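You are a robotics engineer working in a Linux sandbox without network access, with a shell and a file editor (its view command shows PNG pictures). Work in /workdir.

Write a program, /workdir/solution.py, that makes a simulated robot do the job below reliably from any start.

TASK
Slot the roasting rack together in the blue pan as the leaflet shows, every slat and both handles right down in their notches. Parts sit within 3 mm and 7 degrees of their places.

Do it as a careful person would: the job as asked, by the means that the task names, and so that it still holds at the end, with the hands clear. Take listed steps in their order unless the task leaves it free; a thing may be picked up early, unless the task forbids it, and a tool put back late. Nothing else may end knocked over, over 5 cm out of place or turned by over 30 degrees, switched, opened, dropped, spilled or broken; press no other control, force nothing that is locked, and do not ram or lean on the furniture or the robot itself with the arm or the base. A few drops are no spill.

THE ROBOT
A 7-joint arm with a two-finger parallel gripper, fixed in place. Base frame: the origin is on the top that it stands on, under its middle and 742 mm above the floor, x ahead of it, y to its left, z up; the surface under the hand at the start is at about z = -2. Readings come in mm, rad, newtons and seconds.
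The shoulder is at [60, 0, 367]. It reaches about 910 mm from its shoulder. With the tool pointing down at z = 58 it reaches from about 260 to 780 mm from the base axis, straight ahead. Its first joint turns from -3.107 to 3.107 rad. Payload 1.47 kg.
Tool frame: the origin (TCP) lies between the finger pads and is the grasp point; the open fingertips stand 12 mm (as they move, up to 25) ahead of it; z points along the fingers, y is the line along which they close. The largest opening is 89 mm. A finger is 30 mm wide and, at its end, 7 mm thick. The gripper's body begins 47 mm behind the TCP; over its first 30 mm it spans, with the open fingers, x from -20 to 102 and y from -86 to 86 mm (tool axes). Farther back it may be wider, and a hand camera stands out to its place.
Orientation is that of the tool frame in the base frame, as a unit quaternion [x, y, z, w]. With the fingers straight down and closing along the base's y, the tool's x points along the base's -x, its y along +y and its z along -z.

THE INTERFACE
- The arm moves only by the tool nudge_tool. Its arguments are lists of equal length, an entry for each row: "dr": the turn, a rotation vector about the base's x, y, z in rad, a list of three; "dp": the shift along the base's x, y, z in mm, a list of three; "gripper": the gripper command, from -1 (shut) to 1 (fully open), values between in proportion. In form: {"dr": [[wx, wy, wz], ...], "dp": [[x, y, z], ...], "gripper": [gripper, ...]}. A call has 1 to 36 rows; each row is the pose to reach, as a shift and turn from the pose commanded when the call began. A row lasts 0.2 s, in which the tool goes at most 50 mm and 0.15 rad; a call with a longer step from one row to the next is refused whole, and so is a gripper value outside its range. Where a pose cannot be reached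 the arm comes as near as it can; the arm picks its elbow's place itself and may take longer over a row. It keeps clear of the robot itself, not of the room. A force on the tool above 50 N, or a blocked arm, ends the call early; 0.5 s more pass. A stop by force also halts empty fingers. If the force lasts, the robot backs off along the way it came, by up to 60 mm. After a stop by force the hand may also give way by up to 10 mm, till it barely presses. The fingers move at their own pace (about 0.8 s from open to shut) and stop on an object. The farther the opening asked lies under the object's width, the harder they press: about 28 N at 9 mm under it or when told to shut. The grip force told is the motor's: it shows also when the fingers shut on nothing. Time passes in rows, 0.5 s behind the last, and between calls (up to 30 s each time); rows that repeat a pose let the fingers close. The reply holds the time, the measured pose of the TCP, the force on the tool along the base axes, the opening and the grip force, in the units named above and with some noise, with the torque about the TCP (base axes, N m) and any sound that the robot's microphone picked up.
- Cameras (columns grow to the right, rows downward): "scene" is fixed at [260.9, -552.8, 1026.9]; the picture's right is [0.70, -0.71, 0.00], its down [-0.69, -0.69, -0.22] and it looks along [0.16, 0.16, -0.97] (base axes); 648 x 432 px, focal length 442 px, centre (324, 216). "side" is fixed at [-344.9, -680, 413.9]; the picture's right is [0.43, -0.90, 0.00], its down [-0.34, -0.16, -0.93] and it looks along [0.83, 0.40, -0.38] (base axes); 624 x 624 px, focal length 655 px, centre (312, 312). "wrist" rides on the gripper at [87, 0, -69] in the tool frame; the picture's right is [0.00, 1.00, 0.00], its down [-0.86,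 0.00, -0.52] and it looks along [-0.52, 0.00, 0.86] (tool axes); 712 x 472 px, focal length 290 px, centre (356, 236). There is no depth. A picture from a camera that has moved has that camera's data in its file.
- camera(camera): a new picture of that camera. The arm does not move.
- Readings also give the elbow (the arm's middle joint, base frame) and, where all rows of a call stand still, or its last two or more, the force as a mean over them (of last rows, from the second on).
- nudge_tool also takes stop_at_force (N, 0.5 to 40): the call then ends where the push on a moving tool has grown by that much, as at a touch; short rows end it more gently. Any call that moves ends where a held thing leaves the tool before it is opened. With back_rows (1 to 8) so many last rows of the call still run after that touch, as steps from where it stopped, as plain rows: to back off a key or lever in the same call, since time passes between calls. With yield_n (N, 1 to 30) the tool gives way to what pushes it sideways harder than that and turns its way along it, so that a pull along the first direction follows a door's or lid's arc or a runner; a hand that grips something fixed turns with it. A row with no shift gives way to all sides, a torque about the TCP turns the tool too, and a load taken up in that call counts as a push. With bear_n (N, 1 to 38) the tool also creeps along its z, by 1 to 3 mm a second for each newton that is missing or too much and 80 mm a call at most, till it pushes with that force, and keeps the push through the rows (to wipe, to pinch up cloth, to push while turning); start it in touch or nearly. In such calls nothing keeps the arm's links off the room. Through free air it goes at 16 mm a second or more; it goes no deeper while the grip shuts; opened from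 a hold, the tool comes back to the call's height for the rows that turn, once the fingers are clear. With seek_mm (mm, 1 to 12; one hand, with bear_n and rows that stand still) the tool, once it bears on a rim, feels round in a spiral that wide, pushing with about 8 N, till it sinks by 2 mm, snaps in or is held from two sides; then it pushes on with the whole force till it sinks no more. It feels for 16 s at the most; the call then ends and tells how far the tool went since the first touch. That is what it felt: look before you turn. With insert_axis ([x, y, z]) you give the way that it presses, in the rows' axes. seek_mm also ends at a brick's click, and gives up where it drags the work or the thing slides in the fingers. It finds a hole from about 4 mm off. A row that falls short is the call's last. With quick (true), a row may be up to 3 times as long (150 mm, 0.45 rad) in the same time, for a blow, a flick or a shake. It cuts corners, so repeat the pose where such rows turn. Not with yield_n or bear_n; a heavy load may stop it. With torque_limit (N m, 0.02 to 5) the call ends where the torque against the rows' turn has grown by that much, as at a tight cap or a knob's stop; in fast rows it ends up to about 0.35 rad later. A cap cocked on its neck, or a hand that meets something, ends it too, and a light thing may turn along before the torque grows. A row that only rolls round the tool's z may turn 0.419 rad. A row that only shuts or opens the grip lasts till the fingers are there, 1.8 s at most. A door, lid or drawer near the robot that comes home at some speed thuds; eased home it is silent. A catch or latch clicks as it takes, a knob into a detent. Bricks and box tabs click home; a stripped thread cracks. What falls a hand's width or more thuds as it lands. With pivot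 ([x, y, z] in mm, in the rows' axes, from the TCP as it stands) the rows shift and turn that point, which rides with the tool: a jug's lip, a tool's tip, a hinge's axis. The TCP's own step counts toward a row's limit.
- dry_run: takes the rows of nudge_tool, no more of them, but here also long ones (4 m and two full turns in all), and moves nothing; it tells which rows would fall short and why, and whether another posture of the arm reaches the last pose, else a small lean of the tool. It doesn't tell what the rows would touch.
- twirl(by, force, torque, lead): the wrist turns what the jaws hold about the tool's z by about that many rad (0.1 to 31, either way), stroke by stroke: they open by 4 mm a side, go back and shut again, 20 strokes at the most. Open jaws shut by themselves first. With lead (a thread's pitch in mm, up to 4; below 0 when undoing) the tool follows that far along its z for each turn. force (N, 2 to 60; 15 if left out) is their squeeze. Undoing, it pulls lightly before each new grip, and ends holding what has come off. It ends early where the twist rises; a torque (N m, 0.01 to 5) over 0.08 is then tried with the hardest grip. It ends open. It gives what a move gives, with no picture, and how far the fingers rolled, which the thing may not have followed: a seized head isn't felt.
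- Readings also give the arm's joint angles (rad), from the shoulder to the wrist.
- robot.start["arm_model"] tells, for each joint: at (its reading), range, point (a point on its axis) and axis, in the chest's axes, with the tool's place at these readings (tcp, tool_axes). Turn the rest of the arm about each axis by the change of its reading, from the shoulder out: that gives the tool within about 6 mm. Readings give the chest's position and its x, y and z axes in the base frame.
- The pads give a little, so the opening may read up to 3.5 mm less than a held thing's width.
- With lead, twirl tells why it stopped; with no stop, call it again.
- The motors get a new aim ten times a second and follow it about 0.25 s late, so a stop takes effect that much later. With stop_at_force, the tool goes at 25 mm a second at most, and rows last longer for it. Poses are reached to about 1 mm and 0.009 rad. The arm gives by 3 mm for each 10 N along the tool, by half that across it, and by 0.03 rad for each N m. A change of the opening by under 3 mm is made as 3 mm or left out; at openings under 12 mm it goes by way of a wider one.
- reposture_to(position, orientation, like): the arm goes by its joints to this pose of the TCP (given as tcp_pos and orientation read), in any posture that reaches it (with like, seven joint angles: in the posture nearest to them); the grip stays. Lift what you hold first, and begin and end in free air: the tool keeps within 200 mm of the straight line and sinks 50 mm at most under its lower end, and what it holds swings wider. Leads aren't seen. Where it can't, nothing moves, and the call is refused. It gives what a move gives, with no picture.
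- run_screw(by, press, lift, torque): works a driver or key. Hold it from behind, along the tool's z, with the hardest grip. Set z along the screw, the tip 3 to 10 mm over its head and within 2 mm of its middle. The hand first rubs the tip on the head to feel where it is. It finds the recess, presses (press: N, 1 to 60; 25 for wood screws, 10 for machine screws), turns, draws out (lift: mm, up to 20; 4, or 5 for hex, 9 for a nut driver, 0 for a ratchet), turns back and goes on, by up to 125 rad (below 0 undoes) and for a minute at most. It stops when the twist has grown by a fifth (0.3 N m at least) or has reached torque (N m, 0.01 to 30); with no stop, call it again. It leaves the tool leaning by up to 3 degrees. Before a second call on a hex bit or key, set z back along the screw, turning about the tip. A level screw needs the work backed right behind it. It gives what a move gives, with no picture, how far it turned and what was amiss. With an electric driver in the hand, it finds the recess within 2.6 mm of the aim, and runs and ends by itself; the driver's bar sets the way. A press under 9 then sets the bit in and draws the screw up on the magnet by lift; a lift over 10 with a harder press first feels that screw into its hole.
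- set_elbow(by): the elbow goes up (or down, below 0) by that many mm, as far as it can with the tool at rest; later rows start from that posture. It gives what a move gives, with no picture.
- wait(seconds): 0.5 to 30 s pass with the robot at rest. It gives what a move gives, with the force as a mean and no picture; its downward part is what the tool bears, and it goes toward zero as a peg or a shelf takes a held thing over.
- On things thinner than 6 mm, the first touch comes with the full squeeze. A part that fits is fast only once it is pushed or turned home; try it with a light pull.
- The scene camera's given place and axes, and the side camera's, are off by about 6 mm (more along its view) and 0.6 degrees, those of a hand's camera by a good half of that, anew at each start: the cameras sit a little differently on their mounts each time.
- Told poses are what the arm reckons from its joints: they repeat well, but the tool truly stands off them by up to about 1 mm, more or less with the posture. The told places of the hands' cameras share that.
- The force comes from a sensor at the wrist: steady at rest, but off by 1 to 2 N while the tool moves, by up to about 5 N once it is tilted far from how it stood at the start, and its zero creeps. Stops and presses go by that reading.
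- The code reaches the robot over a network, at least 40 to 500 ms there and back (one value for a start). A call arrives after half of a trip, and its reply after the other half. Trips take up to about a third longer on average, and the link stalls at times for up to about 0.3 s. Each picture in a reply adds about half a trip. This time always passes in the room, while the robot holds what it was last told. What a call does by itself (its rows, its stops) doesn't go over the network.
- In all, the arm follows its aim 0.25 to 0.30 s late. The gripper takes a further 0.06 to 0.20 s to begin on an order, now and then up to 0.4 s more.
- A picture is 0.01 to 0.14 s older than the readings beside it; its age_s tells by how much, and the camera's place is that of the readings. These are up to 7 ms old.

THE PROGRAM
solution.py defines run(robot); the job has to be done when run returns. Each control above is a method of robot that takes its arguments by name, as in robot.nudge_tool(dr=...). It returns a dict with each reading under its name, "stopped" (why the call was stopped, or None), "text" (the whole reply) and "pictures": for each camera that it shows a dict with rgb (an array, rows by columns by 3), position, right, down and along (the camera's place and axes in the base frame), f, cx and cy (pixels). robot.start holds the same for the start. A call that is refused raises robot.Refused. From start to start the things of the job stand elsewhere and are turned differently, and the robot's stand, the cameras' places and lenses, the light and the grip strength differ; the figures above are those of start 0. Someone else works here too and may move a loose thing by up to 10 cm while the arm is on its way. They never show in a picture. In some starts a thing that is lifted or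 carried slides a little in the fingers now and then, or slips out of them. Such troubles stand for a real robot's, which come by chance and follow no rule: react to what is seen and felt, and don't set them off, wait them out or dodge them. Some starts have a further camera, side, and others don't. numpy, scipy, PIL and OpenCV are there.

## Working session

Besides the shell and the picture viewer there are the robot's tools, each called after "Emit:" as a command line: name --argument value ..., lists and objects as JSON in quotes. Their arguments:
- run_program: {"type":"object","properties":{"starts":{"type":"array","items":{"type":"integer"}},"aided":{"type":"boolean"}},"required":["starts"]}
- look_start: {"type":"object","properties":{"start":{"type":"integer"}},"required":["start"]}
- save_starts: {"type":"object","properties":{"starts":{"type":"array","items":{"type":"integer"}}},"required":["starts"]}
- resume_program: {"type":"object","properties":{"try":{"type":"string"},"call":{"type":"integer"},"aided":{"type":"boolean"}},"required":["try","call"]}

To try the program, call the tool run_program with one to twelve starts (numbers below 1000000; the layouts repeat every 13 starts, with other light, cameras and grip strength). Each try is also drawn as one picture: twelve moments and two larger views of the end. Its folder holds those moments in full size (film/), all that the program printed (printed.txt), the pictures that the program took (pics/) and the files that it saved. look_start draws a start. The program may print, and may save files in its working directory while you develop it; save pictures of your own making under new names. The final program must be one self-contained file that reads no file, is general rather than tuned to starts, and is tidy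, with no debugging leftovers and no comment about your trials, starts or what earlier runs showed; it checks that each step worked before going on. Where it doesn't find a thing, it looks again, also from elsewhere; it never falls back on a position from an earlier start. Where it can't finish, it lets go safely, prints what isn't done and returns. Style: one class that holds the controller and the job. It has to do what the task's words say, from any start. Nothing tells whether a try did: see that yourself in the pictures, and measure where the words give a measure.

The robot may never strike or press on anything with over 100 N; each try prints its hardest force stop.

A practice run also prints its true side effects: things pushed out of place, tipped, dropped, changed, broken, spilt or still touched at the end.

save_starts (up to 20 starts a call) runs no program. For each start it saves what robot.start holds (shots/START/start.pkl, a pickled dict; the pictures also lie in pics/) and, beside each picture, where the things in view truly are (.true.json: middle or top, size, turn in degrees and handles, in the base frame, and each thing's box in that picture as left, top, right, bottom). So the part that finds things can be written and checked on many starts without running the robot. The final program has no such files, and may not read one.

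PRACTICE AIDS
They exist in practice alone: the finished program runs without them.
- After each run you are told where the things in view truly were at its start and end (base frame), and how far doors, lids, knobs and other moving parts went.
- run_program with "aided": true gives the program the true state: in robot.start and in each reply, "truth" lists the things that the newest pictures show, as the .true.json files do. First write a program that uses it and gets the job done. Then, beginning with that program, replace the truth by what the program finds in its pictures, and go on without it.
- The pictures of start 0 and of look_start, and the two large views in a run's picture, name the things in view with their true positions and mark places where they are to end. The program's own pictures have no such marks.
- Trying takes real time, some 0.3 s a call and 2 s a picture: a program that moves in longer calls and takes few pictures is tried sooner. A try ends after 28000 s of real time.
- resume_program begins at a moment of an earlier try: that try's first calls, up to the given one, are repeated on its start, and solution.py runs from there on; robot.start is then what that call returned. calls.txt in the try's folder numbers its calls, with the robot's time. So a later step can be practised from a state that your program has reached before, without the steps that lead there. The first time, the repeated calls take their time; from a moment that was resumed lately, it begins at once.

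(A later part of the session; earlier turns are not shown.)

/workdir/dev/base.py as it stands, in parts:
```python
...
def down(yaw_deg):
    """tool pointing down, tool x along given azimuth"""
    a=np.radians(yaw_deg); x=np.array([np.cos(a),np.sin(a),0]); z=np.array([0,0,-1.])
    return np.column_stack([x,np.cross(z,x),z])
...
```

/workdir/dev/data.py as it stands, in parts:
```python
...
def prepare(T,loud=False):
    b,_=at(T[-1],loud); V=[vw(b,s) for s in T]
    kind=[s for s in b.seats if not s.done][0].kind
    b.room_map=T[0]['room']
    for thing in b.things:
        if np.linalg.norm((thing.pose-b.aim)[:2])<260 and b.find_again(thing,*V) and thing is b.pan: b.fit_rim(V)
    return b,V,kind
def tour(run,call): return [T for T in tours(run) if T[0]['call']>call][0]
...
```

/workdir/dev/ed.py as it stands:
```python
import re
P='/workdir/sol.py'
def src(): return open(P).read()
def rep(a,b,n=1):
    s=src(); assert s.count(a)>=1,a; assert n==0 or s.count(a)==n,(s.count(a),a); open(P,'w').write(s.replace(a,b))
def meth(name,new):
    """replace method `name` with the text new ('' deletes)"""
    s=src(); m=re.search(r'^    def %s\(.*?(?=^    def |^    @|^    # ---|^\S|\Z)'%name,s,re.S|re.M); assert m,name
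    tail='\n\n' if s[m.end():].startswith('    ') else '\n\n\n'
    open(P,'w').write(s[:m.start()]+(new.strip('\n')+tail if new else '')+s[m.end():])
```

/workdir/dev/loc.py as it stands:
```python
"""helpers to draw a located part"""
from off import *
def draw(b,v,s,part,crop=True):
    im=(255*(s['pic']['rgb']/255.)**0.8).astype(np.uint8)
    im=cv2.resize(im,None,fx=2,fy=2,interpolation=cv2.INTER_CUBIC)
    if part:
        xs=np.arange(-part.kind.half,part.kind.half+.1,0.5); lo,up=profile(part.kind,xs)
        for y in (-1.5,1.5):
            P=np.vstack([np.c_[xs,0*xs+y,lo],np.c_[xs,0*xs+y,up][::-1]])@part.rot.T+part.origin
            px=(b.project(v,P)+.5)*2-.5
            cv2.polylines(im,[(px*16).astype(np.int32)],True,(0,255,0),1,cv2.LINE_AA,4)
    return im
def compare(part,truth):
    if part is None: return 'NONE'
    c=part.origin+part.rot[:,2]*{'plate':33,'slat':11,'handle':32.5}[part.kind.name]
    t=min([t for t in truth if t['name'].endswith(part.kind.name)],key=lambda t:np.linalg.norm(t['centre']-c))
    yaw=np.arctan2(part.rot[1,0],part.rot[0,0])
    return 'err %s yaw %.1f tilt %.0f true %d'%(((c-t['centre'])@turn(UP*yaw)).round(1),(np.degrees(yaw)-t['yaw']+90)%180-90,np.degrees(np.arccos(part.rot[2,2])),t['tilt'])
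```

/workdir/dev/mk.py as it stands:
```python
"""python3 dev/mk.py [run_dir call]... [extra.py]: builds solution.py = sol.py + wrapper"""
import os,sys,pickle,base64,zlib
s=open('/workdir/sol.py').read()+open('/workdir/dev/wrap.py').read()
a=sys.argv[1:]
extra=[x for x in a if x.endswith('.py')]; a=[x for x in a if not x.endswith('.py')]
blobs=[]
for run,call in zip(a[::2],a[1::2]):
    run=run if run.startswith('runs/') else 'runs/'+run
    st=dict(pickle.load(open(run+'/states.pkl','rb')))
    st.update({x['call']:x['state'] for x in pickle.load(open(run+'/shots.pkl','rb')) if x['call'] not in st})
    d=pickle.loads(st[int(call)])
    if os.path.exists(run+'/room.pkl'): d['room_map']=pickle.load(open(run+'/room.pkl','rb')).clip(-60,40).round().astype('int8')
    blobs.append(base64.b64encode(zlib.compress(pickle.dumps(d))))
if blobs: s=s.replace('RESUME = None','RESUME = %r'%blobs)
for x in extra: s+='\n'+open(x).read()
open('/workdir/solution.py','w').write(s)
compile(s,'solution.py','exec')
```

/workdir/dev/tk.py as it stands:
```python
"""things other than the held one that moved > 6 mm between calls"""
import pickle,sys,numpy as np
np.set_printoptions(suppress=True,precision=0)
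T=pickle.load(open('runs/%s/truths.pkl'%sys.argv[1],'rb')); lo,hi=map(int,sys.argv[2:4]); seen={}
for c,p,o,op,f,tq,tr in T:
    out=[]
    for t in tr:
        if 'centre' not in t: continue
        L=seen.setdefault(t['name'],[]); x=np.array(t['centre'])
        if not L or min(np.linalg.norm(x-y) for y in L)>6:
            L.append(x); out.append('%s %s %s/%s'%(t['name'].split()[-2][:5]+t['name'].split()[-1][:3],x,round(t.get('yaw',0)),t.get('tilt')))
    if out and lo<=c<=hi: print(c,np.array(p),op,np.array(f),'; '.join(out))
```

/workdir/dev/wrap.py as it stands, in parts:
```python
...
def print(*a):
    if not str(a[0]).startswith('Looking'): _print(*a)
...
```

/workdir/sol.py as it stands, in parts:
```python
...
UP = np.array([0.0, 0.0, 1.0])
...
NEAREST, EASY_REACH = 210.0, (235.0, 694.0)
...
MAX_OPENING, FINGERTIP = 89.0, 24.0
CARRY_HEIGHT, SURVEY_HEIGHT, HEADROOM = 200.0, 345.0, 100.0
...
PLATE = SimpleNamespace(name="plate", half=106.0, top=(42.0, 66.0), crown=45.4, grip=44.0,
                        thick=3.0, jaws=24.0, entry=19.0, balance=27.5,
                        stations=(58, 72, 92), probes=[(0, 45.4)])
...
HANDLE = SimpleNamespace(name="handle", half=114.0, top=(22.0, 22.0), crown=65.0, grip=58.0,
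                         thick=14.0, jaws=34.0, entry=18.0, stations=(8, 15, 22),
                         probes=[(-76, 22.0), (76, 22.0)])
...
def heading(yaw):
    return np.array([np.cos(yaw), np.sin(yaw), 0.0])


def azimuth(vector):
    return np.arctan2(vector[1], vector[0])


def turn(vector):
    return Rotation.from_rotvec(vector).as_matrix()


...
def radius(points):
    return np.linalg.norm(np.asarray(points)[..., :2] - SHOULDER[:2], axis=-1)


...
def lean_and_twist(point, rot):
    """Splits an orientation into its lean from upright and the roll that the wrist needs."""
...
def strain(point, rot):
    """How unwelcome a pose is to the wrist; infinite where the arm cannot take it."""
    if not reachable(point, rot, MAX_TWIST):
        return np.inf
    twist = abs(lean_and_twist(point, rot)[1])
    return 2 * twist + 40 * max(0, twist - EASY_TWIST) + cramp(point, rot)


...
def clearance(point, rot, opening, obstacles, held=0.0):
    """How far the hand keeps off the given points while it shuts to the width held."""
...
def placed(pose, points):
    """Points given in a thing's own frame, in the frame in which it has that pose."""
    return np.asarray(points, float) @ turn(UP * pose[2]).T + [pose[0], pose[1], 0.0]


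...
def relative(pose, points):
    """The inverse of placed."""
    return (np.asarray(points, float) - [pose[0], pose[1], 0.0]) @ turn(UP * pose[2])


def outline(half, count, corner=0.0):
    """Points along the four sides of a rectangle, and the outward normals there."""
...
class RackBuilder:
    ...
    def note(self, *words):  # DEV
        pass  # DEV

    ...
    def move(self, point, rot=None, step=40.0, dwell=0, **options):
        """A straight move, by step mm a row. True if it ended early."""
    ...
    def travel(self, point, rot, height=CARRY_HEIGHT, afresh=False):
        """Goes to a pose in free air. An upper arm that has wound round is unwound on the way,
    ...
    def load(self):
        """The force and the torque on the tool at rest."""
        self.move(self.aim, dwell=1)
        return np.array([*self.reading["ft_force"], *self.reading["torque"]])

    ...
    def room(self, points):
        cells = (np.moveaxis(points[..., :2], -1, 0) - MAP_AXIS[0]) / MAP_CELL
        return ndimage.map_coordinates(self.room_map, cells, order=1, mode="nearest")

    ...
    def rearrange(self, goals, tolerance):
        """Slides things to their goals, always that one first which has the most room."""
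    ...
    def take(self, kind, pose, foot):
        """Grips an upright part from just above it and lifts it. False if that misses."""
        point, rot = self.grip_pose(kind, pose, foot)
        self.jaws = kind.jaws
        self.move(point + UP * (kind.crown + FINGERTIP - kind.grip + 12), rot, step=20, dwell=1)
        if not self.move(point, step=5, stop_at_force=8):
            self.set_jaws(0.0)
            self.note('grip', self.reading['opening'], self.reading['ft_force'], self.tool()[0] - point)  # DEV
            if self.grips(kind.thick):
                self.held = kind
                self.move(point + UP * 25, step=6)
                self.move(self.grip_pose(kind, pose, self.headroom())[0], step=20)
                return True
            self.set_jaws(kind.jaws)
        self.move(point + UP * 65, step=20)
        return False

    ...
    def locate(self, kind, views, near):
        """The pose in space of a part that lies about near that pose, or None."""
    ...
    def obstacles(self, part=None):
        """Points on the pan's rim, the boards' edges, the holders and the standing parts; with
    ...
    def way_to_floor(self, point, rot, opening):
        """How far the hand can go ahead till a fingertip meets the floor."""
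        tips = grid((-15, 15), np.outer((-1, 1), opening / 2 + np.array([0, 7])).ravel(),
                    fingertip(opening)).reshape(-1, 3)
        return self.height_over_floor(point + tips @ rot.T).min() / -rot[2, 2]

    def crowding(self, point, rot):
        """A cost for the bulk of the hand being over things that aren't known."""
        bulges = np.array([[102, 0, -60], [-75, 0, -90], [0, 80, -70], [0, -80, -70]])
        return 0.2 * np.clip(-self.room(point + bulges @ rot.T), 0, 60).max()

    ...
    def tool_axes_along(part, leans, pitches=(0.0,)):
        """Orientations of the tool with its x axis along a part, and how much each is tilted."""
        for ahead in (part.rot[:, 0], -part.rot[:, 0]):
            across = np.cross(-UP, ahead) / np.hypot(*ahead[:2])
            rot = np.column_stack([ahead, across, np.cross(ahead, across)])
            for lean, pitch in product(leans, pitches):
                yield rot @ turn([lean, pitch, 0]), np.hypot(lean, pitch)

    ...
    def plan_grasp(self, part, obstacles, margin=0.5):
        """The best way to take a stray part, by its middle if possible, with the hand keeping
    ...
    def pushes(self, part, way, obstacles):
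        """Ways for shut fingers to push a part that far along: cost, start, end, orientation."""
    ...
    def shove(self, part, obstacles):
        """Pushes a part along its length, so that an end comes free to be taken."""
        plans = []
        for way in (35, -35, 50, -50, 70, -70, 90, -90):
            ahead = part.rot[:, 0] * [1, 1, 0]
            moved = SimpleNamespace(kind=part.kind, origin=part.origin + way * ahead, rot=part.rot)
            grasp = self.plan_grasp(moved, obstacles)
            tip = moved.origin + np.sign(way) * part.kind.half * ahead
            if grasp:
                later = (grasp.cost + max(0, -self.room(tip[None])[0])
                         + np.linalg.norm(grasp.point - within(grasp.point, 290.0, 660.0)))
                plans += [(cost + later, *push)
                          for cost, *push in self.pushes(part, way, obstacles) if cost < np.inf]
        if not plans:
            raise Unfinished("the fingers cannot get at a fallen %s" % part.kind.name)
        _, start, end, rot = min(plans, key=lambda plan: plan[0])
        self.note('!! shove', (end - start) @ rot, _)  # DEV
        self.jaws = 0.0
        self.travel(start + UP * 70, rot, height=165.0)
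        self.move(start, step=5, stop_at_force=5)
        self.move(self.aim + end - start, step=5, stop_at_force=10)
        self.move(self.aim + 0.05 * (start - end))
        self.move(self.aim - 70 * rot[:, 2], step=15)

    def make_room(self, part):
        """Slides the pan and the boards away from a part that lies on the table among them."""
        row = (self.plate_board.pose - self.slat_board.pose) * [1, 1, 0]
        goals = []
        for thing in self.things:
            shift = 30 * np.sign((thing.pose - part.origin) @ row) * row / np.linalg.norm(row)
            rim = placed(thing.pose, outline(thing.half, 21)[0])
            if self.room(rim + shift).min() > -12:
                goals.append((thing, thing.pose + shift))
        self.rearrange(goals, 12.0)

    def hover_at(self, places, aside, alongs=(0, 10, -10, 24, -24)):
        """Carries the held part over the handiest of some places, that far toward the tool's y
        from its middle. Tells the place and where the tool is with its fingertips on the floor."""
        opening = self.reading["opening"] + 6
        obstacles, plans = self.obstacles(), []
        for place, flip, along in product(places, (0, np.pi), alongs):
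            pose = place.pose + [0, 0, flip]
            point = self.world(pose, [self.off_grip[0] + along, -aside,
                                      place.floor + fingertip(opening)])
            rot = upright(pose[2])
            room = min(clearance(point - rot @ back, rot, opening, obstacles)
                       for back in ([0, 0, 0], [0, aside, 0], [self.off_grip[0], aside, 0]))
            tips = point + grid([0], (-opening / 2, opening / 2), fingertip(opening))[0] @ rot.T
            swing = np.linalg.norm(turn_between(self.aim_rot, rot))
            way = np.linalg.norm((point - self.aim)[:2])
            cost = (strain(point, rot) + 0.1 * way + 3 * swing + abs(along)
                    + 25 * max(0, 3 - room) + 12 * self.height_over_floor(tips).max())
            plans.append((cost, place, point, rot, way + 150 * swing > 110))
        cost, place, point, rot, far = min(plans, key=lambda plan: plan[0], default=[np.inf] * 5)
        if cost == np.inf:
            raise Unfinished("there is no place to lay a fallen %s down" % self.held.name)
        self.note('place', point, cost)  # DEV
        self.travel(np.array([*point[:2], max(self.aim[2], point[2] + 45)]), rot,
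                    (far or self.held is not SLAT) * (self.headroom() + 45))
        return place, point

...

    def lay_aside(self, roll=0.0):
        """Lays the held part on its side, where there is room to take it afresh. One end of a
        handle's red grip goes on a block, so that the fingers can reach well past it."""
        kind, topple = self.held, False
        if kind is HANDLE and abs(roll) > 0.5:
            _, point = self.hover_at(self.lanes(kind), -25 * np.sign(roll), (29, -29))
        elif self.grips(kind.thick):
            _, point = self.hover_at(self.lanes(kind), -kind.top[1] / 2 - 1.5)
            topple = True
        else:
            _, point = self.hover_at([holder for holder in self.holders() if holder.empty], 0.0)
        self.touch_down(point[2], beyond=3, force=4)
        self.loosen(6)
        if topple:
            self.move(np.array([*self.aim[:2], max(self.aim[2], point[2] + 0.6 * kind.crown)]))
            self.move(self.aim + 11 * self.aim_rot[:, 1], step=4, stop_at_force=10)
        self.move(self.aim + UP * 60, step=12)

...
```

View /workdir/runs/056_start135/film.png

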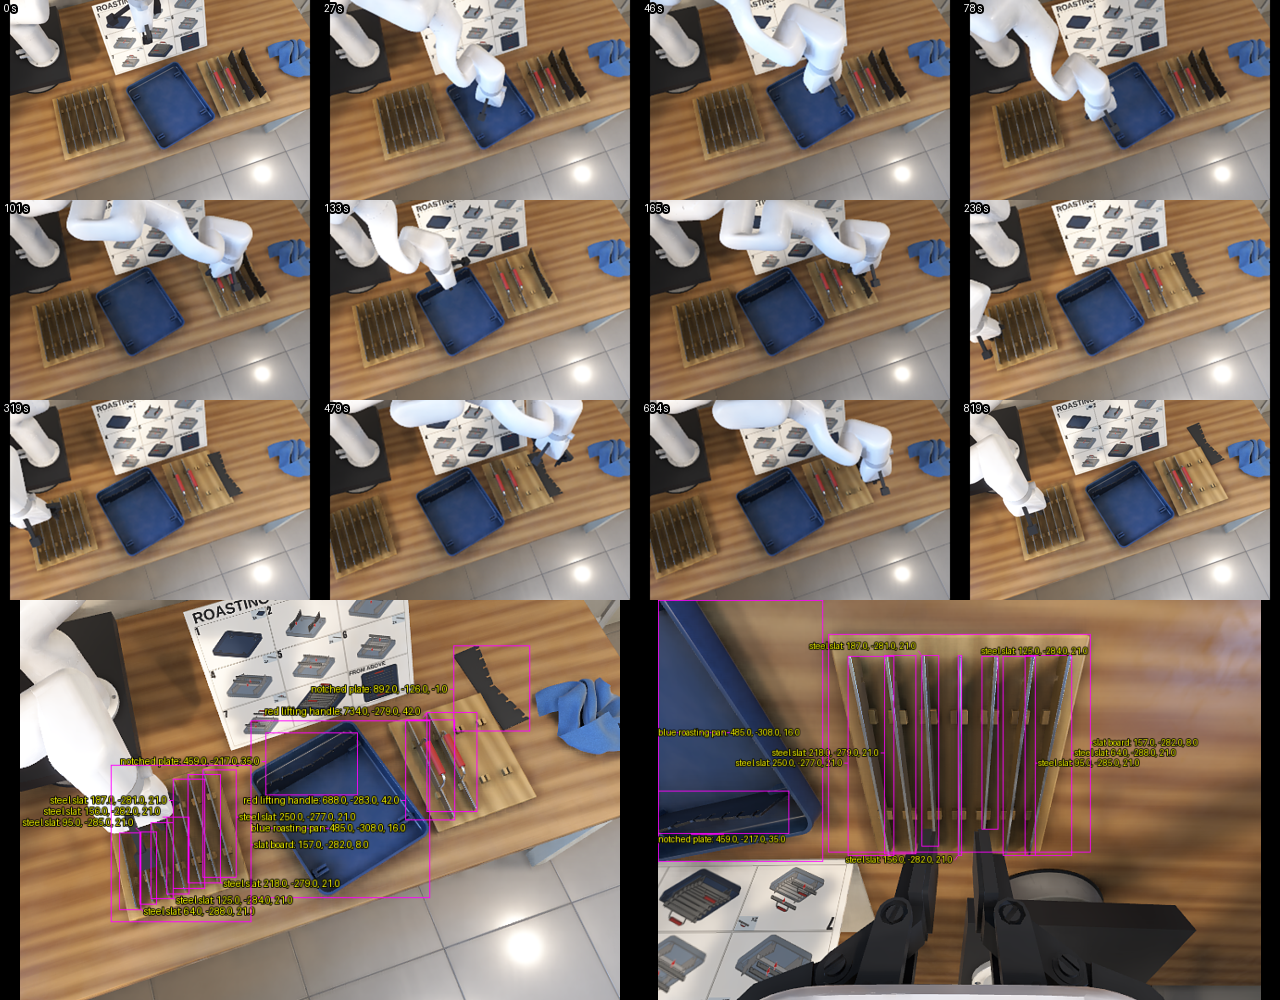

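```bash
cd /workdir && cat dev/data.py | head -50; sed -n 722,742p sol.py; sed -n 811,985p sol.py; cat > dev/q.py <<'E'
from data import *
T=tour('056_start135',160); b,V,k=prepare(T)
row = (b.plate_board.pose - b.slat_board.pose) * [1, 1, 0]; row/=np.linalg.norm(row)
for th in b.things:
    rim = placed(th.pose, outline(th.half, 21)[0])
    print(th.name, th.slid, 'now',b.room(rim).min(), rim[b.room(rim).argmin()])
    for d in (30,60):
        print(d,[round(float(b.room(rim-d*turn(UP*v)@row).min())) for v in (-.6,-.4,-.2,0,.2,.4,.6)])
E
python3 dev/q.py
```

```text
"""all recorded search tours"""
from loc import *
import os
KINDS={k.name:k for k in (PLATE,SLAT,HANDLE)}
def tours(run):
    S=load(run); f=f'/workdir/runs/{run}/room.pkl'
    if not os.path.exists(f):
        n=[i for i,s in enumerate(S) if s['tag']=='inspect'][1]
        b,_=at(S[n+1],False); b.surveys=[vw(b,s) for s in S[n-5:n+1]]; b.map_table(); pickle.dump(b.room_map,open(f,'wb'))
    room=pickle.load(open(f,'rb'))
    S=[dict(s,room=room,run=run) for s in S if s['tag']=='search']
    for i in range(0,len(S)-3,4):
        yield S[i:i+4]
def prepare(T,loud=False):
    b,_=at(T[-1],loud); V=[vw(b,s) for s in T]
    kind=[s for s in b.seats if not s.done][0].kind
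    b.room_map=T[0]['room']
    for thing in b.things:
        if np.linalg.norm((thing.pose-b.aim)[:2])<260 and b.find_again(thing,*V) and thing is b.pan: b.fit_rim(V)
    return b,V,kind
def tour(run,call): return [T for T in tours(run) if T[0]['call']>call][0]
def strange_im(v): return cv2.resize(np.dstack([v.strange*120+128,v.strange*120+128,np.clip(np.linalg.norm(v.edges,axis=2)*150,0,255)]).astype(np.uint8),None,fx=2,fy=2)
if __name__=='__main__':
    ims=[]
    for run,call in zip(sys.argv[1::2],sys.argv[2::2]):
        T=tour(run,int(call)); b,V,k=prepare(T,True)
        part=b.locate(k,V,b.last_seen); print(compare(part,T[-1]['truth']))
        ims+=[draw(b,v,s,part)[:760,200:1200] for v,s in zip(V,T)]+[strange_im(v)[:760,200:1200] for v in V]
    sheet(ims,4,'v/a.png',0.42)
    def map_table(self):
        """Maps how far each spot is from whatever is neither open table nor part of the job."""
        points = grid(MAP_AXIS, MAP_AXIS, self.table)
        free = np.zeros(points.shape[:2], bool)
        for view in self.surveys:
            warmth = np.nan_to_num(self.sample(view, "warm", points))
            free |= warmth > max(0.12, 0.6 * np.nanpercentile(view.warm, 90))
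        for thing in self.things:
            free |= (np.abs(relative(thing.pose, points)[..., :2]) < np.add(thing.half, 14)).all(2)
        free = ndimage.binary_closing(ndimage.binary_opening(free), iterations=5)
        x, y = points[..., 0], points[..., 1]
        free &= ~((x > STAND[0]) & (x < STAND[1]) & (y > STAND[2]) & (y < STAND[3]))
        cells = ndimage.distance_transform_edt(free) - ndimage.distance_transform_edt(~free)
        self.room_map = ndimage.gaussian_filter(cells * MAP_CELL, 1.0)

    def room(self, points):
        cells = (np.moveaxis(points[..., :2], -1, 0) - MAP_AXIS[0]) / MAP_CELL
        return ndimage.map_coordinates(self.room_map, cells, order=1, mode="nearest")

    # ---------------------------------------------------------------- getting to know the table

    def work_points(self, thing):
        """Where the hand still has to go on a thing, in the thing's frame."""
        if thing is self.pan:
            points = [seat.at for seat in self.seats if not seat.done]
        else:
            points = [(0, slot.y, 0) for slot in thing.slots if slot.kind]
        return np.reshape(points, (-1, 3))

    def out_of_reach(self, thing, shifts=(0.0, 0.0)):
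        """By how much the work on a thing lies outside easy reach after each of the shifts."""
        points = placed(thing.pose, self.work_points(thing))[:, :2]
        spread = radius(np.asarray(shifts)[..., None, :] + points)
        return np.maximum(EASY_REACH[0] - spread, spread - EASY_REACH[1]).max(-1, initial=0)

    def shift_costs(self, thing, shifts):
        """How bad each shift is: long, not into reach, or close to something on its way."""
        rim = placed(thing.pose, outline(thing.half, 21)[0])[:, :2]
        wanted = np.minimum(self.room(rim), 20)
        crowding = np.max([(wanted - self.room(rim + share * shifts[:, None])).max(1)
                           for share in np.linspace(0, 1, 7)], axis=0)
        return (0.1 * np.linalg.norm(shifts, axis=1) + 0.1 * crowding ** 2
                + 0.1 * self.out_of_reach(thing, shifts) ** 2)

    def plan_shifts(self):
        """Short shifts over open table that bring all work into easy reach, one for each thing."""
        steps = np.arange(-270, 271, 5.0)
        pan_shifts = grid(steps[::2], steps[::2], 0.0)[..., :2].reshape(-1, 1, 2)
        total, choices = self.shift_costs(self.pan, pan_shifts[:, 0]), [pan_shifts[:, 0]]
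        for board in self.things[1:]:
            local = np.vstack([np.outer(steps, [slant, 1, 0])
                               for slant in np.linspace(-MAX_SLANT, MAX_SLANT, 7)])
            shifts = placed((0, 0, board.pose[2]), local)[:, :2]
            ends = shifts - pan_shifts
            gaps = [np.minimum.reduce([gap_between(board, self.pan, first + share * (ends - first))
                                       for share in (0, 0.5, 1)])
                    for first in (shifts, -pan_shifts)]
            crowding = np.maximum(0, min(16, gap_between(board, self.pan, 0)) - np.maximum(*gaps))
            costs = self.shift_costs(board, shifts) + 0.2 * crowding ** 2 + 0.4 * abs(local[:, 0])
            total += costs.min(1)
            choices.append(shifts[costs.argmin(1)])
        self.note('plan cost', total.min())  # DEV
        return [choice[total.argmin()] for choice in choices]

    def bring_into_reach(self):
        for _ in range(3):
            if max(self.out_of_reach(thing) for thing in self.things) < 12:
                return
            shifts = self.plan_shifts()
            self.note('plan', shifts)  # DEV
            self.rearrange([(thing, thing.pose + [*shift, 0])
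                            for thing, shift in zip(self.things, shifts)], 7.0)

    def rearrange(self, goals, tolerance):
        """Slides things to their goals, always that one first which has the most room."""
        def room_at_goal(entry):
            thing, goal = entry
            return min(gap_between(thing, other, (goal - thing.pose)[:2])
                       for other in self.things if other is not thing)

        while goals:
            goals = sorted(goals, key=room_at_goal)
            thing, goal = goals.pop()
            if np.linalg.norm(self.way_to(thing, goal)[:2]) > tolerance:
                self.inspect(thing)
            for _ in range(4):
                before, change = thing.pose, self.way_to(thing, goal)
                plan = np.linalg.norm(change[:2]) > tolerance and self.plan_slide(thing, change)
                if not plan:
                    break
                gripped = self.slide(thing, plan)
                self.inspect(thing)
                thing.slid = thing.slid + gripped * (thing.pose - before)

    @staticmethod
    def way_to(thing, goal):
        """The change of pose toward a goal. A board that is held by one of its parts only goes
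        across its slots, for the part would slide along them."""
        along, across, _ = relative(thing.pose, goal)
        if any(slot.kind for slot in thing.slots):
            along = np.clip(along, -MAX_SLANT * abs(across), MAX_SLANT * abs(across))
        return placed((0, 0, thing.pose[2]), [along, across, wrap(goal[2] - thing.pose[2])])

    def holds_on(self, thing):
        """Places to take a thing by: (point between the pads, its depth along the tool, the
        tool's yaw, thickness, opening, the tool's axis to lean about, reluctance)."""
        holds = []
        if thing is self.pan:
            slats_in = self.seats[2].done
            for side in (-1, 1):
                holds.append(([side * 143.5, 0, 20], FINGERTIP, np.pi / 2, 4.0, 22.0, None, 0))
                if not slats_in:
                    holds.append(([0, side * 121.0, 20], FINGERTIP, 0.0, 4.0, 22.0, None, 0))
            if slats_in:
                holds.append(([0, 0, LOWEST_SEAT + 10], FINGERTIP, 0.0, 3.0, 14.0, None, 45))
            return holds
        for slot in thing.slots:
            if slot.kind is HANDLE:
                holds.append(([0, slot.y, BOARD_TOP + RED_HEIGHT], 10.0, 0.0, 14.0, 36.0, 0, 40))
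            elif slot.kind:
                holds.append(([0, slot.y, BOARD_TOP + slot.kind.grip], 0.0, 0.0, 3.0,
                              slot.kind.jaws, None, 0))
        if not holds:
            holds = [([side * BLOCK_AT, slot.y, BOARD_TOP + 2], FINGERTIP, np.pi / 2, 14.0, 34.0,
                      1, 0) for slot in thing.slots for side in (-1, 1)]
        return holds

    def meets_rack(self, point, rot):
        """Whether the camera or the back of the hand would meet the rack in the pan."""
        bulges = np.array([(x, y, z) for x, z in ((102, -47), (60, -47), (-40, -77), (-75, -77))
                           for y in (-20, 20)])
        spots = relative(self.pan.pose, point + bulges @ rot.T - UP * self.table)
        return (np.abs(spots) < [125, 115, 125]).all(1).any()

    def plan_slide(self, thing, change):
        """The hold that gets most of a change of pose done, with the least leverage."""
        length = np.linalg.norm(change[:2])
        way = change * [1, 1, 0] / length
        poses = []
        for share in np.linspace(0, 1, int(length / 4) + 2):
            if any(gap_between(thing, other, share * change[:2])
                   < min(2, gap_between(thing, other, 0)) - 4
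                   for other in self.things if other is not thing):
                break
            poses.append(thing.pose + share * change)
        plans = []
        for spot, depth, yaw, thick, jaws, hinge, reluctance in self.holds_on(thing):
            lever = placed((0, 0, thing.pose[2]), spot)
            effort = reluctance + abs(np.cross(way, lever)[2]) - 0.1 * way @ lever
            leans = [0.0] if hinge is None else np.arange(-7, 8) * 0.075
            for flip, lean in product((0, np.pi), leans):
                tilt = turn(np.eye(3)[hinge or 0] * lean)
                raised = np.add(spot, UP * 15 * abs(np.sin(lean)) * (hinge == 1))
                path = []
                for pose in poses:
                    rot = upright(pose[2] + yaw + flip) @ tilt
                    point = self.world(pose, raised) - depth * rot[:, 2]
                    if not reachable(point, rot) or (hinge == 1 and self.meets_rack(point, rot)):
                        break
                    path.append((point, rot))
                if len(path) > 2:
                    cost = (20 * (len(poses) - len(path)) + effort + 250 * abs(lean)
                            + 8 * abs(lean_and_twist(*path[0])[1])
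                            + 2 * max(cramp(*path[0]), cramp(*path[-1])))
                    plans.append(SimpleNamespace(cost=cost, start=path[0], end=path[-1], jaws=jaws,
                                                 thick=thick, pose=poses[len(path) - 1]))
        return min(plans, key=lambda plan: plan.cost, default=None)

    def slide(self, thing, plan):
        """Takes hold of a thing and slides it over the table. False if the fingers miss it."""
        point, rot = plan.start
        gripped = False
        self.note('slide', thing.name, point, plan.end[0], lean_and_twist(point, rot), plan.thick)  # DEV
        self.jaws = plan.jaws
        self.travel(point - 55 * rot[:, 2], rot)
        self.move(point - 30 * rot[:, 2], rot)
        if not self.move(point, step=5, stop_at_force=8):
            self.set_jaws(0.0)
            self.note('hold', self.reading['opening'], self.reading['ft_force'])  # DEV
            gripped = self.grips(plan.thick)
            if gripped:
                end, end_rot = plan.end
                beyond = 4 * (end - point) / np.linalg.norm(end - point)
                press = -3.0 * UP * any(slot.kind for slot in thing.slots)
                self.move(point + press)
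                if not self.move(end + beyond + press, end_rot, step=5, stop_at_force=35):
                    thing.pose = plan.pose
                self.note('slid', self.reading['opening'], self.reading['ft_force'], self.reading['torque'], self.tool()[0] - end)  # DEV
                self.move(np.array([*self.tool()[0][:2], point[2]]) - beyond / 4)
                self.note('relaxed', self.reading['ft_force'], self.tool()[0] - end)  # DEV
            self.set_jaws(plan.jaws)
        self.move(self.aim - 55 * self.aim_rot[:, 2], step=20)
        return gripped

    # ---------------------------------------------------------------- handling the parts

pan [-121.181    8.934    0.004] now -8.035905373165283 [ 309.51  -473.363    0.   ]
30 [-7, -9, -12, -12, -9, -4, -9]
60 [-16, -7, -6, -13, -11, -16, -21]
slat board [-137.759   -6.208    0.06 ] now 3.3299351881596047 [ 122.744 -146.422    0.   ]
30 [-15, -10, -3, 5, 12, 18, 23]
60 [-31, -20, -8, 8, 9, 12, 17]
plate board [-143.301   23.87     0.022] now 27.489912699469752 [ 709.935 -116.925    0.   ]
30 [10, 15, 21, 27, 33, 39, 44]
60 [-11, 2, 14, 26, 38, 50, 60]
```

```bash
cd /workdir && for r in $(ls runs | grep -E '^(044|045|046|047|048|055|056)_'); do dev/lg $r 2>/dev/null | awk -v r=$r '/SEARCH/{k=$4} /seize/{s=$0} /!! aside/{if(k=="plate"){print r": "s; n=7}} n>0{print "    "$0; n--}' | cut -c1-160; done; cat dev/one.py dev/two.py dev/lim.py
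```

```text
045_start95: 13 seize [547.5 -436.9 59.8] [0.52 -4.58 0] 37.6 58 151.3 17.9 122.2
    21 !! aside
    21 place [322.9 -455.6 22.2] 24.7
    22 TRUE SHIFT [-57 0.24 32.1 179] 2.90
    29 --- SEARCH plate
    30 elbow [-0.35 0.38 -0.63 2.17 0.35 0.69 1.95]
    38 outlined 0.88
    38 TRUE part err [-0.34 0.88 -0.23] yaw -0.52 tilt 90.2 90 z 5.07
046_start58: 10 seize [494.9 430.8 57.6] [5.26 3.24 0] 40.2 58 148.2 17.9 124.2
    18 !! aside
    18 place [541.7 245.1 21.3] 19.8
    19 TRUE SHIFT [-55 1.41 39.6 173] 2.80
    21 TRUE SHIFT [-55.9 1.16 33 180] 2.80
    26 --- SEARCH plate
    27 elbow [1.14 0.40 -0.63 2.15 0.36 0.70 1.94]
    35 outlined 0.89
047_start112: 158 seize [480.5 -20.2 24.6] [0.01 0.04 0] 69.2 92 67.5 3 104.1
    172 !! aside
    172 place [371.1 -260 23] 28.5
    173 TRUE SHIFT [-89.2 -0.22 55 36] 2.80
    173 elbow [0.29 0.26 -0.95 2.46 0.40 0.57 -0.90]
    176 TRUE SHIFT [-89.8 0.32 53.2 35] 2.80
    177 TRUE SHIFT [-90.2 -0.15 49.1 33] 2.80
    178 TRUE SHIFT [-93.4 0.16 10.7 11] 2.80
047_start115: 86 seize [571.4 -359.7 64] [0 0 0] 12.5 58 0.43 17.9 59.3
    94 !! aside
    94 place [398.5 -445 23] 20.5
    95 elbow [-0.56 0.52 -0.40 1.85 0.26 0.83 0.39]
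    96 elbow [-0.56 0.52 -0.40 1.84 0.26 0.83 0.39]
    104 --- SEARCH plate
    105 elbow [-0.18 0.49 -0.71 2.06 0.46 0.76 1.88]
    106 elbow [-0.31 0.45 -0.58 2.06 0.36 0.73 1.95]
055_start121: 32 seize [560.4 -260.2 70.6] [-0.53 14.3 0] 41.9 -92 -150.5 8.95 145.5
    47 !! aside
    47 place [344.6 -279.5 28.4] 23.5
    48 TRUE SHIFT [82.4 -0.01 66.8 165] 2.80
    49 TRUE SHIFT [76.5 0.29 75.7 159] 2.80
    51 TRUE SHIFT [77.8 -0.09 73.7 161] 2.80
    52 TRUE SHIFT [80.7 -0.47 69.8 164] 2.80
    53 TRUE SHIFT [82 -0.27 66.4 165] 2.80
056_start141: 108 seize [489.3 -225.1 49.6] [2.24 -25.6 0] 43.2 -92 -30.7 17.9 91
    121 !! aside
    121 place [384.4 -287.7 23.7] 14.7
    122 STOP stopped in row 9: the force on the tool passed its limit at 50 N (the readings are from after the stop); the c
    122 TRUE SHIFT [-12.6 -53.1 110.8 76] 6.80
    122 TRUE seat [1.58 -95.2 -19.2] 0 pan [0.09 1.60]
    122 place [657.7 -164.8 31.8] 33
    123 STOP stopped in row 11: the held thing left the tool; the commanded pose is now the measured one
def ENTRY(d):
    d.survey()
    d.fit_part([s for s in d.seats if not s.done][0])
    d.withdraw()
def ENTRY(d):
    d.survey()
    todo=[s for s in d.seats if not s.done]
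    d.fit_part(todo[0])
    if d.loose: d.fit_part(todo[1])
    d.withdraw()
_s=Dev.search
def _lim(self,kind):
    self.nsearch=getattr(self,'nsearch',0)+1
    if self.nsearch>8: raise Unfinished('limit')
    return _s(self,kind)
Dev.search=_lim
_E=ENTRY
def ENTRY(d):
    try: _E(d)
    except Unfinished as e: print(e)
```

```bash
cd /workdir && cat > dev/p.py <<'E'
from ed import *
meth('headroom','''    def droops(self):
        """Whether the hand holds a plate so near one end that the other may hang down."""
        return self.held is PLATE and abs(self.off_grip[0]) > 30

    def headroom(self):
        """The height at which a carried part's lower edge clears everything."""
        handle_in = any(seat.done and seat.kind is HANDLE for seat in self.seats)
        return HEADROOM + 38 * handle_in + 130 * self.droops()
''')
rep('''        self.travel(np.array([*point[:2], max(self.aim[2], point[2] + 45)]), rot,
''','''        height = max(self.aim[2], point[2] + 45 + 160 * self.droops())
        self.travel(np.array([*point[:2], height]), rot,
''')
rep('''    def lay_aside(self, roll=0.0):
''','''    def swing_down(self, point):
        """Lowers a drooping plate in an arc about the place of its far end, which levels it."""
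        inward = -np.sign(self.off_grip[0]) * self.aim_rot[:, 0]
        end = point + (abs(self.off_grip[0]) + PLATE.half) * inward
        for angle in (0.7, 0.55, 0.4, 0.2, 0.05):
            spoke = turn(np.cross(UP, inward) * angle) @ (point + UP * 50 - end)
            self.move(end + spoke, step=5, stop_at_force=8)
            self.note('swing', angle, self.reading['ft_force'], end + spoke - self.aim)  # DEV

    def lay_aside(self, roll=0.0):
''')
rep('''            topple = True
        else:
''','''            topple = True
            if self.droops():
                self.swing_down(point)
        else:
''')
meth('pushes','''    def pushes(self, part, shift, obstacles):
        """Ways for shut fingers to push a part by that shift: cost, start, end, orientation."""
        kind, way = part.kind, np.linalg.norm(shift)
        along, _, upward = np.round(shift @ part.rot / way)
        spots = [(0, [0, 0, kind.crown / 2 - upward * (kind.crown / 2 + 16)])]
        if along:
            spots = [(8 * abs(share - 0.5), [-along * (kind.half + 24), 0, share * kind.top[1]])
                     for share in (0.1, 0.5, 0.9)]
        rots = self.tool_axes_along(part, (0, 0.2, -0.2, 0.4, -0.4), (0, 0.3, -0.3))
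        for (rot, tilt), (cost, spot), aside in product(rots, spots, {0, 5 * along, -5 * along}):
            start = part.origin + part.rot @ spot + rot @ [0, aside, 7 - FINGERTIP]
            path = start + np.outer(np.linspace(0, 1 + 9 / way, 4), shift)
            raised = max(0, *(1 - self.way_to_floor(point, rot, 0.0) for point in path))
            path[:, 2] += raised
            room = min(clearance(point, rot, 0.0, obstacles) for point in path)
            cost += (40 * tilt + abs(aside) + 30 * max(0, 2 - room) + 3 * raised
                     + max(strain(point, rot) for point in path) + self.crowding(start, rot))
            yield cost, path[0], path[-1], rot
''')
rep('''        """Pushes a part along its length, so that an end comes free to be taken."""
        plans = []
        for way in (35, -35, 50, -50, 70, -70, 90, -90):
            ahead = part.rot[:, 0] * [1, 1, 0]
            moved = SimpleNamespace(kind=part.kind, origin=part.origin + way * ahead, rot=part.rot)
            grasp = self.plan_grasp(moved, obstacles)
            tip = moved.origin + np.sign(way) * part.kind.half * ahead
''','''        """Pushes a part along its length, so that an end comes free to be taken, or rakes one
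        that lies too far away into reach."""
        ahead, plans = part.rot[:, 0] * [1, 1, 0], []
        shifts = [way * ahead for way in (35, -35, 50, -50, 70, -70, 90, -90)]
        if radius(part.origin) > EASY_REACH[1] - 30 and abs(part.rot[2, 2]) < 0.5:
            shifts += [way * np.cross(UP, ahead) for way in (25, -25, 45, -45, 80, -80)]
        for shift in shifts:
            moved = SimpleNamespace(kind=part.kind, origin=part.origin + shift, rot=part.rot)
            grasp = self.plan_grasp(moved, obstacles)
            tip = moved.origin + np.sign(shift @ ahead) * part.kind.half * ahead
''')
rep('''                plans += [(cost + later, *push)
                          for cost, *push in self.pushes(part, way, obstacles) if cost < np.inf]
''','''                plans += [(cost + later, *push)
                          for cost, *push in self.pushes(part, shift, obstacles) if cost < np.inf]
''')
meth('make_room','''    def make_room(self, part):
        """Slides the pan and the boards away from a part that lies on the table among them."""
        row = azimuth(self.plate_board.pose - self.slat_board.pose)
        goals = []
        for thing in self.things:
            way = 30 * np.sign((thing.pose - part.origin) @ heading(row))
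            rim = placed(thing.pose, outline(thing.half, 21)[0])
            shifts = [way * heading(row + veer) for veer in (0, 0.2, -0.2, 0.4, -0.4)]
            goals += [(thing, thing.pose + shift) for shift in shifts
                      if self.room(rim + shift).min() > -12][:1]
        self.rearrange(goals, 12.0)
''')
E
cd dev && python3 p.py && cd .. && cat > dev/q.py <<'E'
from data import *
import sol,builtins,time
for run,call in zip(sys.argv[1::2],sys.argv[2::2]):
    call=int(call)
    f='/tmp/part_%s_%d.pkl'%(run,call)
    T=tour(run,call); b,V,k=prepare(T)
    if not os.path.exists(f): pickle.dump(b.locate(k,V,b.last_seen),open(f,'wb'))
    part=pickle.load(open(f,'rb')); part.kind=k
    print(compare(part,T[-1]['truth']),'in board',relative(b.plate_board.pose,part.origin-UP*b.table),radius(part.origin))
    ob=b.obstacles(part); ahead=part.rot[:,0]*[1,1,0]
    for w in (0,25,-25,45,-45,80,-80):
        sh=w*np.cross(UP,ahead); m=SimpleNamespace(kind=k,origin=part.origin+sh,rot=part.rot)
        g=b.plan_grasp(m,ob); t=time.time()
        P=min(b.pushes(part,sh,ob),key=lambda p:p[0]) if w else None
        print(w,round(radius(m.origin)),g and (round(g.cost),g.along), P and (round(P[0]) if P[0]<1e9 else 'inf',P[1],np.degrees(lean_and_twist(P[1],P[3])[0])),round(time.time()-t,1))
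E
python3 dev/q.py 056_start135 103 056_start135 160
```

```text
err [-1.  -0.2 -1. ] yaw 0.6 tilt 106 true 106 in board [ 0.212 88.684 19.057] 714.1683847283618
0 714 None None 0.0
25 737 None (10, array([ 710.48 , -251.194,   38.423]), array([  1.257, -11.395,   0.   ])) 0.0
-25 692 None (84, array([ 781.27 , -245.401,   37.553]), array([  2.155, -22.819,   0.   ])) 0.0
45 755 None (10, array([ 710.48 , -251.194,   38.423]), array([  1.257, -11.395,   0.   ])) 0.0
-45 674 None (85, array([ 781.27 , -245.401,   37.752]), array([  2.155, -22.819,   0.   ])) 0.0
80 787 None (18, array([ 707.247, -251.446,   37.42 ]), array([  2.155, -22.819,   0.   ])) 0.0
-80 643 None (85, array([ 781.27 , -245.401,   37.752]), array([  2.155, -22.819,   0.   ])) 0.0
err [-0.1 -1.  -0.4] yaw -0.1 tilt 103 true 103 in board [ 1.228 95.619 15.59 ] 702.2360704036521
0 702 None None 0.0
25 724 None (17, array([ 698.154, -250.508,   36.254]), array([  1.97 , -11.304,   0.   ])) 0.0
-25 680 None (185, array([ 769.415, -236.725,   28.608]), array([-13.738, -24.733,   0.   ])) 0.0
45 742 None (17, array([ 698.154, -250.508,   36.254]), array([  1.97 , -11.304,   0.   ])) 0.0
-45 663 None (83, array([ 769.907, -241.599,   37.783]), array([  3.328, -22.683,   0.   ])) 0.0
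80 774 None (28, array([ 694.934, -250.889,   36.339]), array([  3.328, -22.683,   0.   ])) 0.0
-80 632 None (83, array([ 769.907, -241.599,   37.783]), array([  3.328, -22.683,   0.   ])) 0.0
```

```bash
cd /workdir && dev/lg 056_start135 | grep -m2 SEARCH; cat dev/wrap.py | sed -n 1,200p | grep -n -i "resume" ; python3 dev/mk.py 056_start135 102 056_start141 97 dev/one.py && echo ok; sed -n 101,104p runs/056_start135/calls.txt;  sed -n 96,99p runs/056_start141/calls.txt
```

```text
102 --- SEARCH plate
151 --- SEARCH plate
6:RESUME = None
130:        if RESUME is None:
132:        self.restore(min((zlib.decompress(base64.b64decode(b)) for b in RESUME), key=lambda b: np.linalg.norm(pickle.loads(b)['aim'] - self.aim)))
ok
101 172.7 s nudge_tool
102 174.0 s nudge_tool
103 176.6 s nudge_tool
104 176.8 s camera
96 206.4 s nudge_tool
97 207.8 s nudge_tool
98 211.0 s nudge_tool
99 211.5 s camera
```

Emit:
resume_program --try "056_start141" --call 97 --aided true

```text
start 141: the program ran to its end; ended at 462 s after 80 calls; force stops 0; side effects: none; picture: runs/057_start141/film.png
truly, at the start (base frame, mm): blue roasting pan middle [450.0, -365.0, 13.0], turned 5.0 degrees; notched plate middle [751.0, -271.0, 40.0], turned 92.0 degrees; notched plate middle [801.0, -270.0, 40.0], turned 92.0 degrees; red lifting handle middle [651.0, -274.0, 39.0], turned 92.0 degrees; steel slat middle [31.0, -337.0, 18.0], turned 91.0 degrees; steel slat middle [62.0, -336.0, 18.0], turned 91.0 degrees; steel slat middle [93.0, -335.0, 18.0], turned 91.0 degrees; steel slat middle [124.0, -334.0, 18.0], turned 91.0 degrees; steel slat middle [155.0, -334.0, 18.0], turned 91.0 degrees; steel slat middle [186.0, -333.0, 18.0], turned 91.0 degrees;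 steel slat middle [217.0, -332.0, 18.0], turned 91.0 degrees; red lifting handle middle [701.0, -273.0, 39.0], turned 92.0 degrees; rack leaflet middle [461.0, -24.0, 127.0], turned 10.0 degrees
truly, at the end (base frame, mm): blue roasting pan middle [359.0, -381.0, 13.0], turned 5.0 degrees; notched plate middle [454.0, -373.0, 32.0], turned 95.0 degrees; notched plate middle [376.0, -377.0, 0.0], turned -102.0 degrees; red lifting handle middle [561.0, -259.0, 39.0], turned 91.0 degrees; steel slat middle [-63.0, -342.0, 18.0], turned 92.0 degrees; steel slat middle [-32.0, -342.0, 18.0], turned 92.0 degrees; steel slat middle [-1.0, -341.0, 18.0], turned 92.0 degrees; steel slat middle [30.0, -340.0, 18.0], turned 92.0 degrees; steel slat middle [61.0, -339.0, 18.0], turned 92.0 degrees; steel slat middle [92.0, -338.0, 18.0], turned 92.0 degrees; steel slat middle [123.0, -337.0, 18.0], turned 92.0 degrees; red lifting handle middle [608.0, -258.0, 39.0], turned 91.0 degrees; plate board middle [635.0, -258.0, 7.0], turned 1.0 degrees; rack leaflet middle [461.0, -24.0, 127.0], turned 10.0 degrees; blue napkin middle [1036.0, -254.0, 14.0], its own corners [[928.0, -227.0, -5.0], [1035.0, -163.0, -4.0], [1124.0, -335.0, -4.0], [1047.0, -269.0, 39.0]], 24% lying open
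Traceback (most recent call last):
  File "solution.py", line 2179, in run
    ENTRY(d)
    ~~~~~^^^
  File "solution.py", line 2194, in ENTRY
    d.fit_part([s for s in d.seats if not s.done][0])
    ~~~~~~~~~~^^^^^^^^^^^^^^^^^^^^^^^^^^^^^^^^^^^^^^^
  File "solution.py", line 2132, in fit_part
    return super().fit_part(seat)
           ~~~~~~~~~~~~~~~~^^^^^^
  File "solution.py", line 1245, in fit_part
    self.retrieve(seat.kind)
    ~~~~~~~~~~~~~^^^^^^^^^^^
  File "solution.py", line 1961, in retrieve
    part = self.search(kind)
  File "solution.py", line 2139, in search
    part = super().search(kind)
  File "solution.py", line 1491, in search
    raise Unfinished("a fallen %s is not to be found" % kind.name)
<run_path>.Unfinished: a fallen plate is not to be found

calls 80 clock 461.1 cpu 127 | aside
```

Emit:
resume_program --try "056_start135" --call 102 --aided true

```text
start 135: the program ran to its end; ended at 756 s after 279 calls; force stops 0; side effects: none; picture: runs/058_start135/film.png
truly, at the start (base frame, mm): blue roasting pan middle [486.0, -314.0, 16.0], turned -75.0 degrees; notched plate middle [794.0, -286.0, 43.0], turned 93.0 degrees; notched plate middle [843.0, -283.0, 43.0], turned 93.0 degrees; red lifting handle middle [694.0, -290.0, 42.0], turned 93.0 degrees; steel slat middle [66.0, -286.0, 21.0], turned 92.0 degrees; steel slat middle [97.0, -285.0, 21.0], turned 92.0 degrees; steel slat middle [128.0, -284.0, 21.0], turned 92.0 degrees; steel slat middle [159.0, -282.0, 21.0], turned 92.0 degrees; steel slat middle [190.0, -281.0, 21.0], turned 92.0 degrees; steel slat middle [221.0, -280.0, 21.0], turned 92.0 degrees; steel slat middle [252.0, -278.0, 21.0], turned 92.0 degrees; red lifting handle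 middle [744.0, -288.0, 42.0], turned 93.0 degrees; rack leaflet middle [510.0, -12.0, 130.0], turned 4.0 degrees; slat board middle [159.0, -282.0, 8.0], turned 2.0 degrees
truly, at the end (base frame, mm): blue roasting pan middle [249.0, -313.0, 16.0], turned -74.0 degrees; notched plate middle [223.0, -221.0, 35.0], turned -164.0 degrees; notched plate middle [276.0, -404.0, 35.0], turned -164.0 degrees; red lifting handle middle [463.0, -265.0, 42.0], turned 94.0 degrees; steel slat middle [-128.0, -304.0, 21.0], turned 96.0 degrees; steel slat middle [-97.0, -299.0, 21.0], turned 97.0 degrees; steel slat middle [-66.0, -296.0, 21.0], turned 97.0 degrees; steel slat middle [-35.0, -292.0, 21.0], turned 97.0 degrees; steel slat middle [-5.0, -289.0, 21.0], turned 97.0 degrees; steel slat middle [26.0, -285.0, 21.0], turned 97.0 degrees; steel slat middle [57.0, -282.0, 21.0], turned 97.0 degrees; red lifting handle middle [515.0, -260.0, 42.0], turned 94.0 degrees; plate board middle [540.0, -258.0, 10.0], turned 4.0 degrees; slat board middle [-36.0, -292.0, 8.0], turned 7.0 degrees
calls 279 clock 756.0 cpu 142 | room; room; room; missed; room
```

```bash
cd /workdir; dev/lg 057_start141 | cut -c1-170 | grep -v elbow; python3 dev/tk.py 057_start141 20 45 | cut -c1-160; echo; dev/lg 058_start135 | grep -E "!!|seize|shut|down|flipped|regrip|TRUE part" | cut -c1-150
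```

```text
1 === PART 1 plate
1 --- SEARCH plate
12 outlined 0.96
12 TRUE part err [0.60 -0.71 0.36] yaw 0.36 tilt 56.6 58 z 31.1
12 seize [489.3 -225 49.8] [2.27 -25.6 0] 43.3 -92 -30.8 17.9 91.1
16 down [0.08 0.34 -0.55] [0 -0.40 -0.20]
19 shut 10 [-1.30 1.50 9]
22 TRUE SHIFT [87.8 -0.21 51.9 3] 2.80
23 TRUE SHIFT [85.6 -0.47 58.3 6] 2.80
24 TRUE SHIFT [68.3 0.35 87.1 25] 2.80
25 !! aside
25 place [384.4 -287.4 23.7] 14.7
26 TRUE SHIFT [-7.55 -41.6 117.2 74] 6
27 TRUE SHIFT [-38 -53.5 110.4 91] 4.80
27 swing 0.70 [-3 0.40 3.50] [1.83 -18.9 -9.50]
28 swing 0.55 [-0.60 0.10 0.30] [-0.44 4.87 -32.5]
29 swing 0.40 [-0.40 0.40 -0.40] [-2.38 25.1 -55.9]
30 swing 0.20 [-0.50 0.30 -0.20] [-4.41 46.3 -90.9]
31 swing 0.05 [-1 0.40 -0.30] [-5.48 57.6 -119.7]
36 --- SEARCH plate
47 outlined 0.02
55 outlined 0.02
67 outlined 0.64
80 outlined 0.22
80 TRUE seat [0.69 -94.8 -19.2] 0 pan [-0.19 0.67]
80 Traceback (most recent call last):
  File "solution.py", line 2179, in run
    ENTRY(d)
    ~~~~~^^^
  File "solution.py", line 2194, in ENTRY
    d.fit_part([s for s in d.seats if not s.done][0])
    ~~~~~~~~~~^^^^^^^^^^^^^^^^^^^^^^^^^^^^^^^^^^^^^^^
  File "solution.py", line 2132, in fit_part
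    return super().fit_part(seat)
           ~~~~~~~~~~~~~~~~^^^^^^
  File "solution.py", line 1245, in fit_part
    self.retrieve(seat.kind)
    ~~~~~~~~~~~~~^^^^^^^^^^^
  File "solution.py", line 1961, in retrieve
    part = self.search(kind)
  File "solution.py", line 2139, in search
    part = super().search(kind)
  File "solution.py", line 1491, in search
    raise Unfinished("a fallen %s is not to be found" % kind.name)
<run_path>.Unfinished: a fallen plate is not to be found

20 [ 505. -225.   78.] 8.4 [2. 0. 7.] notchpla [ 524. -313.   36.] 94/29
22 [ 500. -224.   97.] 2.8 [ 0.  0. -3.] notchpla [ 509. -311.   44.] 95/3
23 [ 501. -224.   96.] 2.8 [ 0. -0. -2.] notchpla [ 509. -309.   38.] 95/6
24 [ 501. -224.  157.] 2.8 [-0. -0. -2.] notchpla [ 507. -292.   70.] 95/25
26 [ 384. -287.  229.] 6.0 [ 2. -0. -1.] notchpla [ 425. -276.  112.] 152/74; slatboa [  29. -340.    5.] 2/0
27 [ 390. -348.  202.] 4.8 [-3.  0.  4.] notchpla [ 439. -305.   91.] -172/91
33 [ 390. -348.  203.] 12.8 [-0. -0. -1.] notchpla [ 430. -306.   86.] -175/91

11 TRUE part err [-0.79 -0.35 -1.03] yaw 0.58 tilt 106.4 106 z 9.77
11 !! room
59 TRUE part err [0.16 -0.83 -0.44] yaw -0.08 tilt 101.8 102 z 8.36
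59 !! room
108 TRUE part err [-0.20 -1.10 -0.83] yaw 0.01 tilt 98.8 99 z 7.97
108 !! room
158 TRUE part err [-0.54 -0.39 0.17] yaw 0.80 tilt 97.2 97 z 7.97
158 seize [704.7 -246.2 29.3] [-0.03 4.78 0] 50.8 0 92.7 0.12 62.1
162 down [0.06 -0.22 -0.55] [0.80 -0.10 -0.30]
166 shut 0 [-0.90 -0.30 2.90]
168 !! missed
177 TRUE part err [-0.26 -0.33 -0.36] yaw 0.44 tilt 97.5 97 z 7.44
177 !! room
227 TRUE part err [0.07 -0.95 -0.23] yaw 1.17 tilt 90.2 90 z 7.57
227 seize [697 -249.2 21.4] [3.48 1.42 0] 53.4 0 90.2 7 24
231 down [-0.16 0.79 0.18] [0.20 -0.30 -0.30]
234 shut 45.2 [0 -0.30 0]
247 regrip 45.2 [0.30 -0.20 -0.10]
260 flipped 3.20 [-1.70 -1.60 3.70]
```

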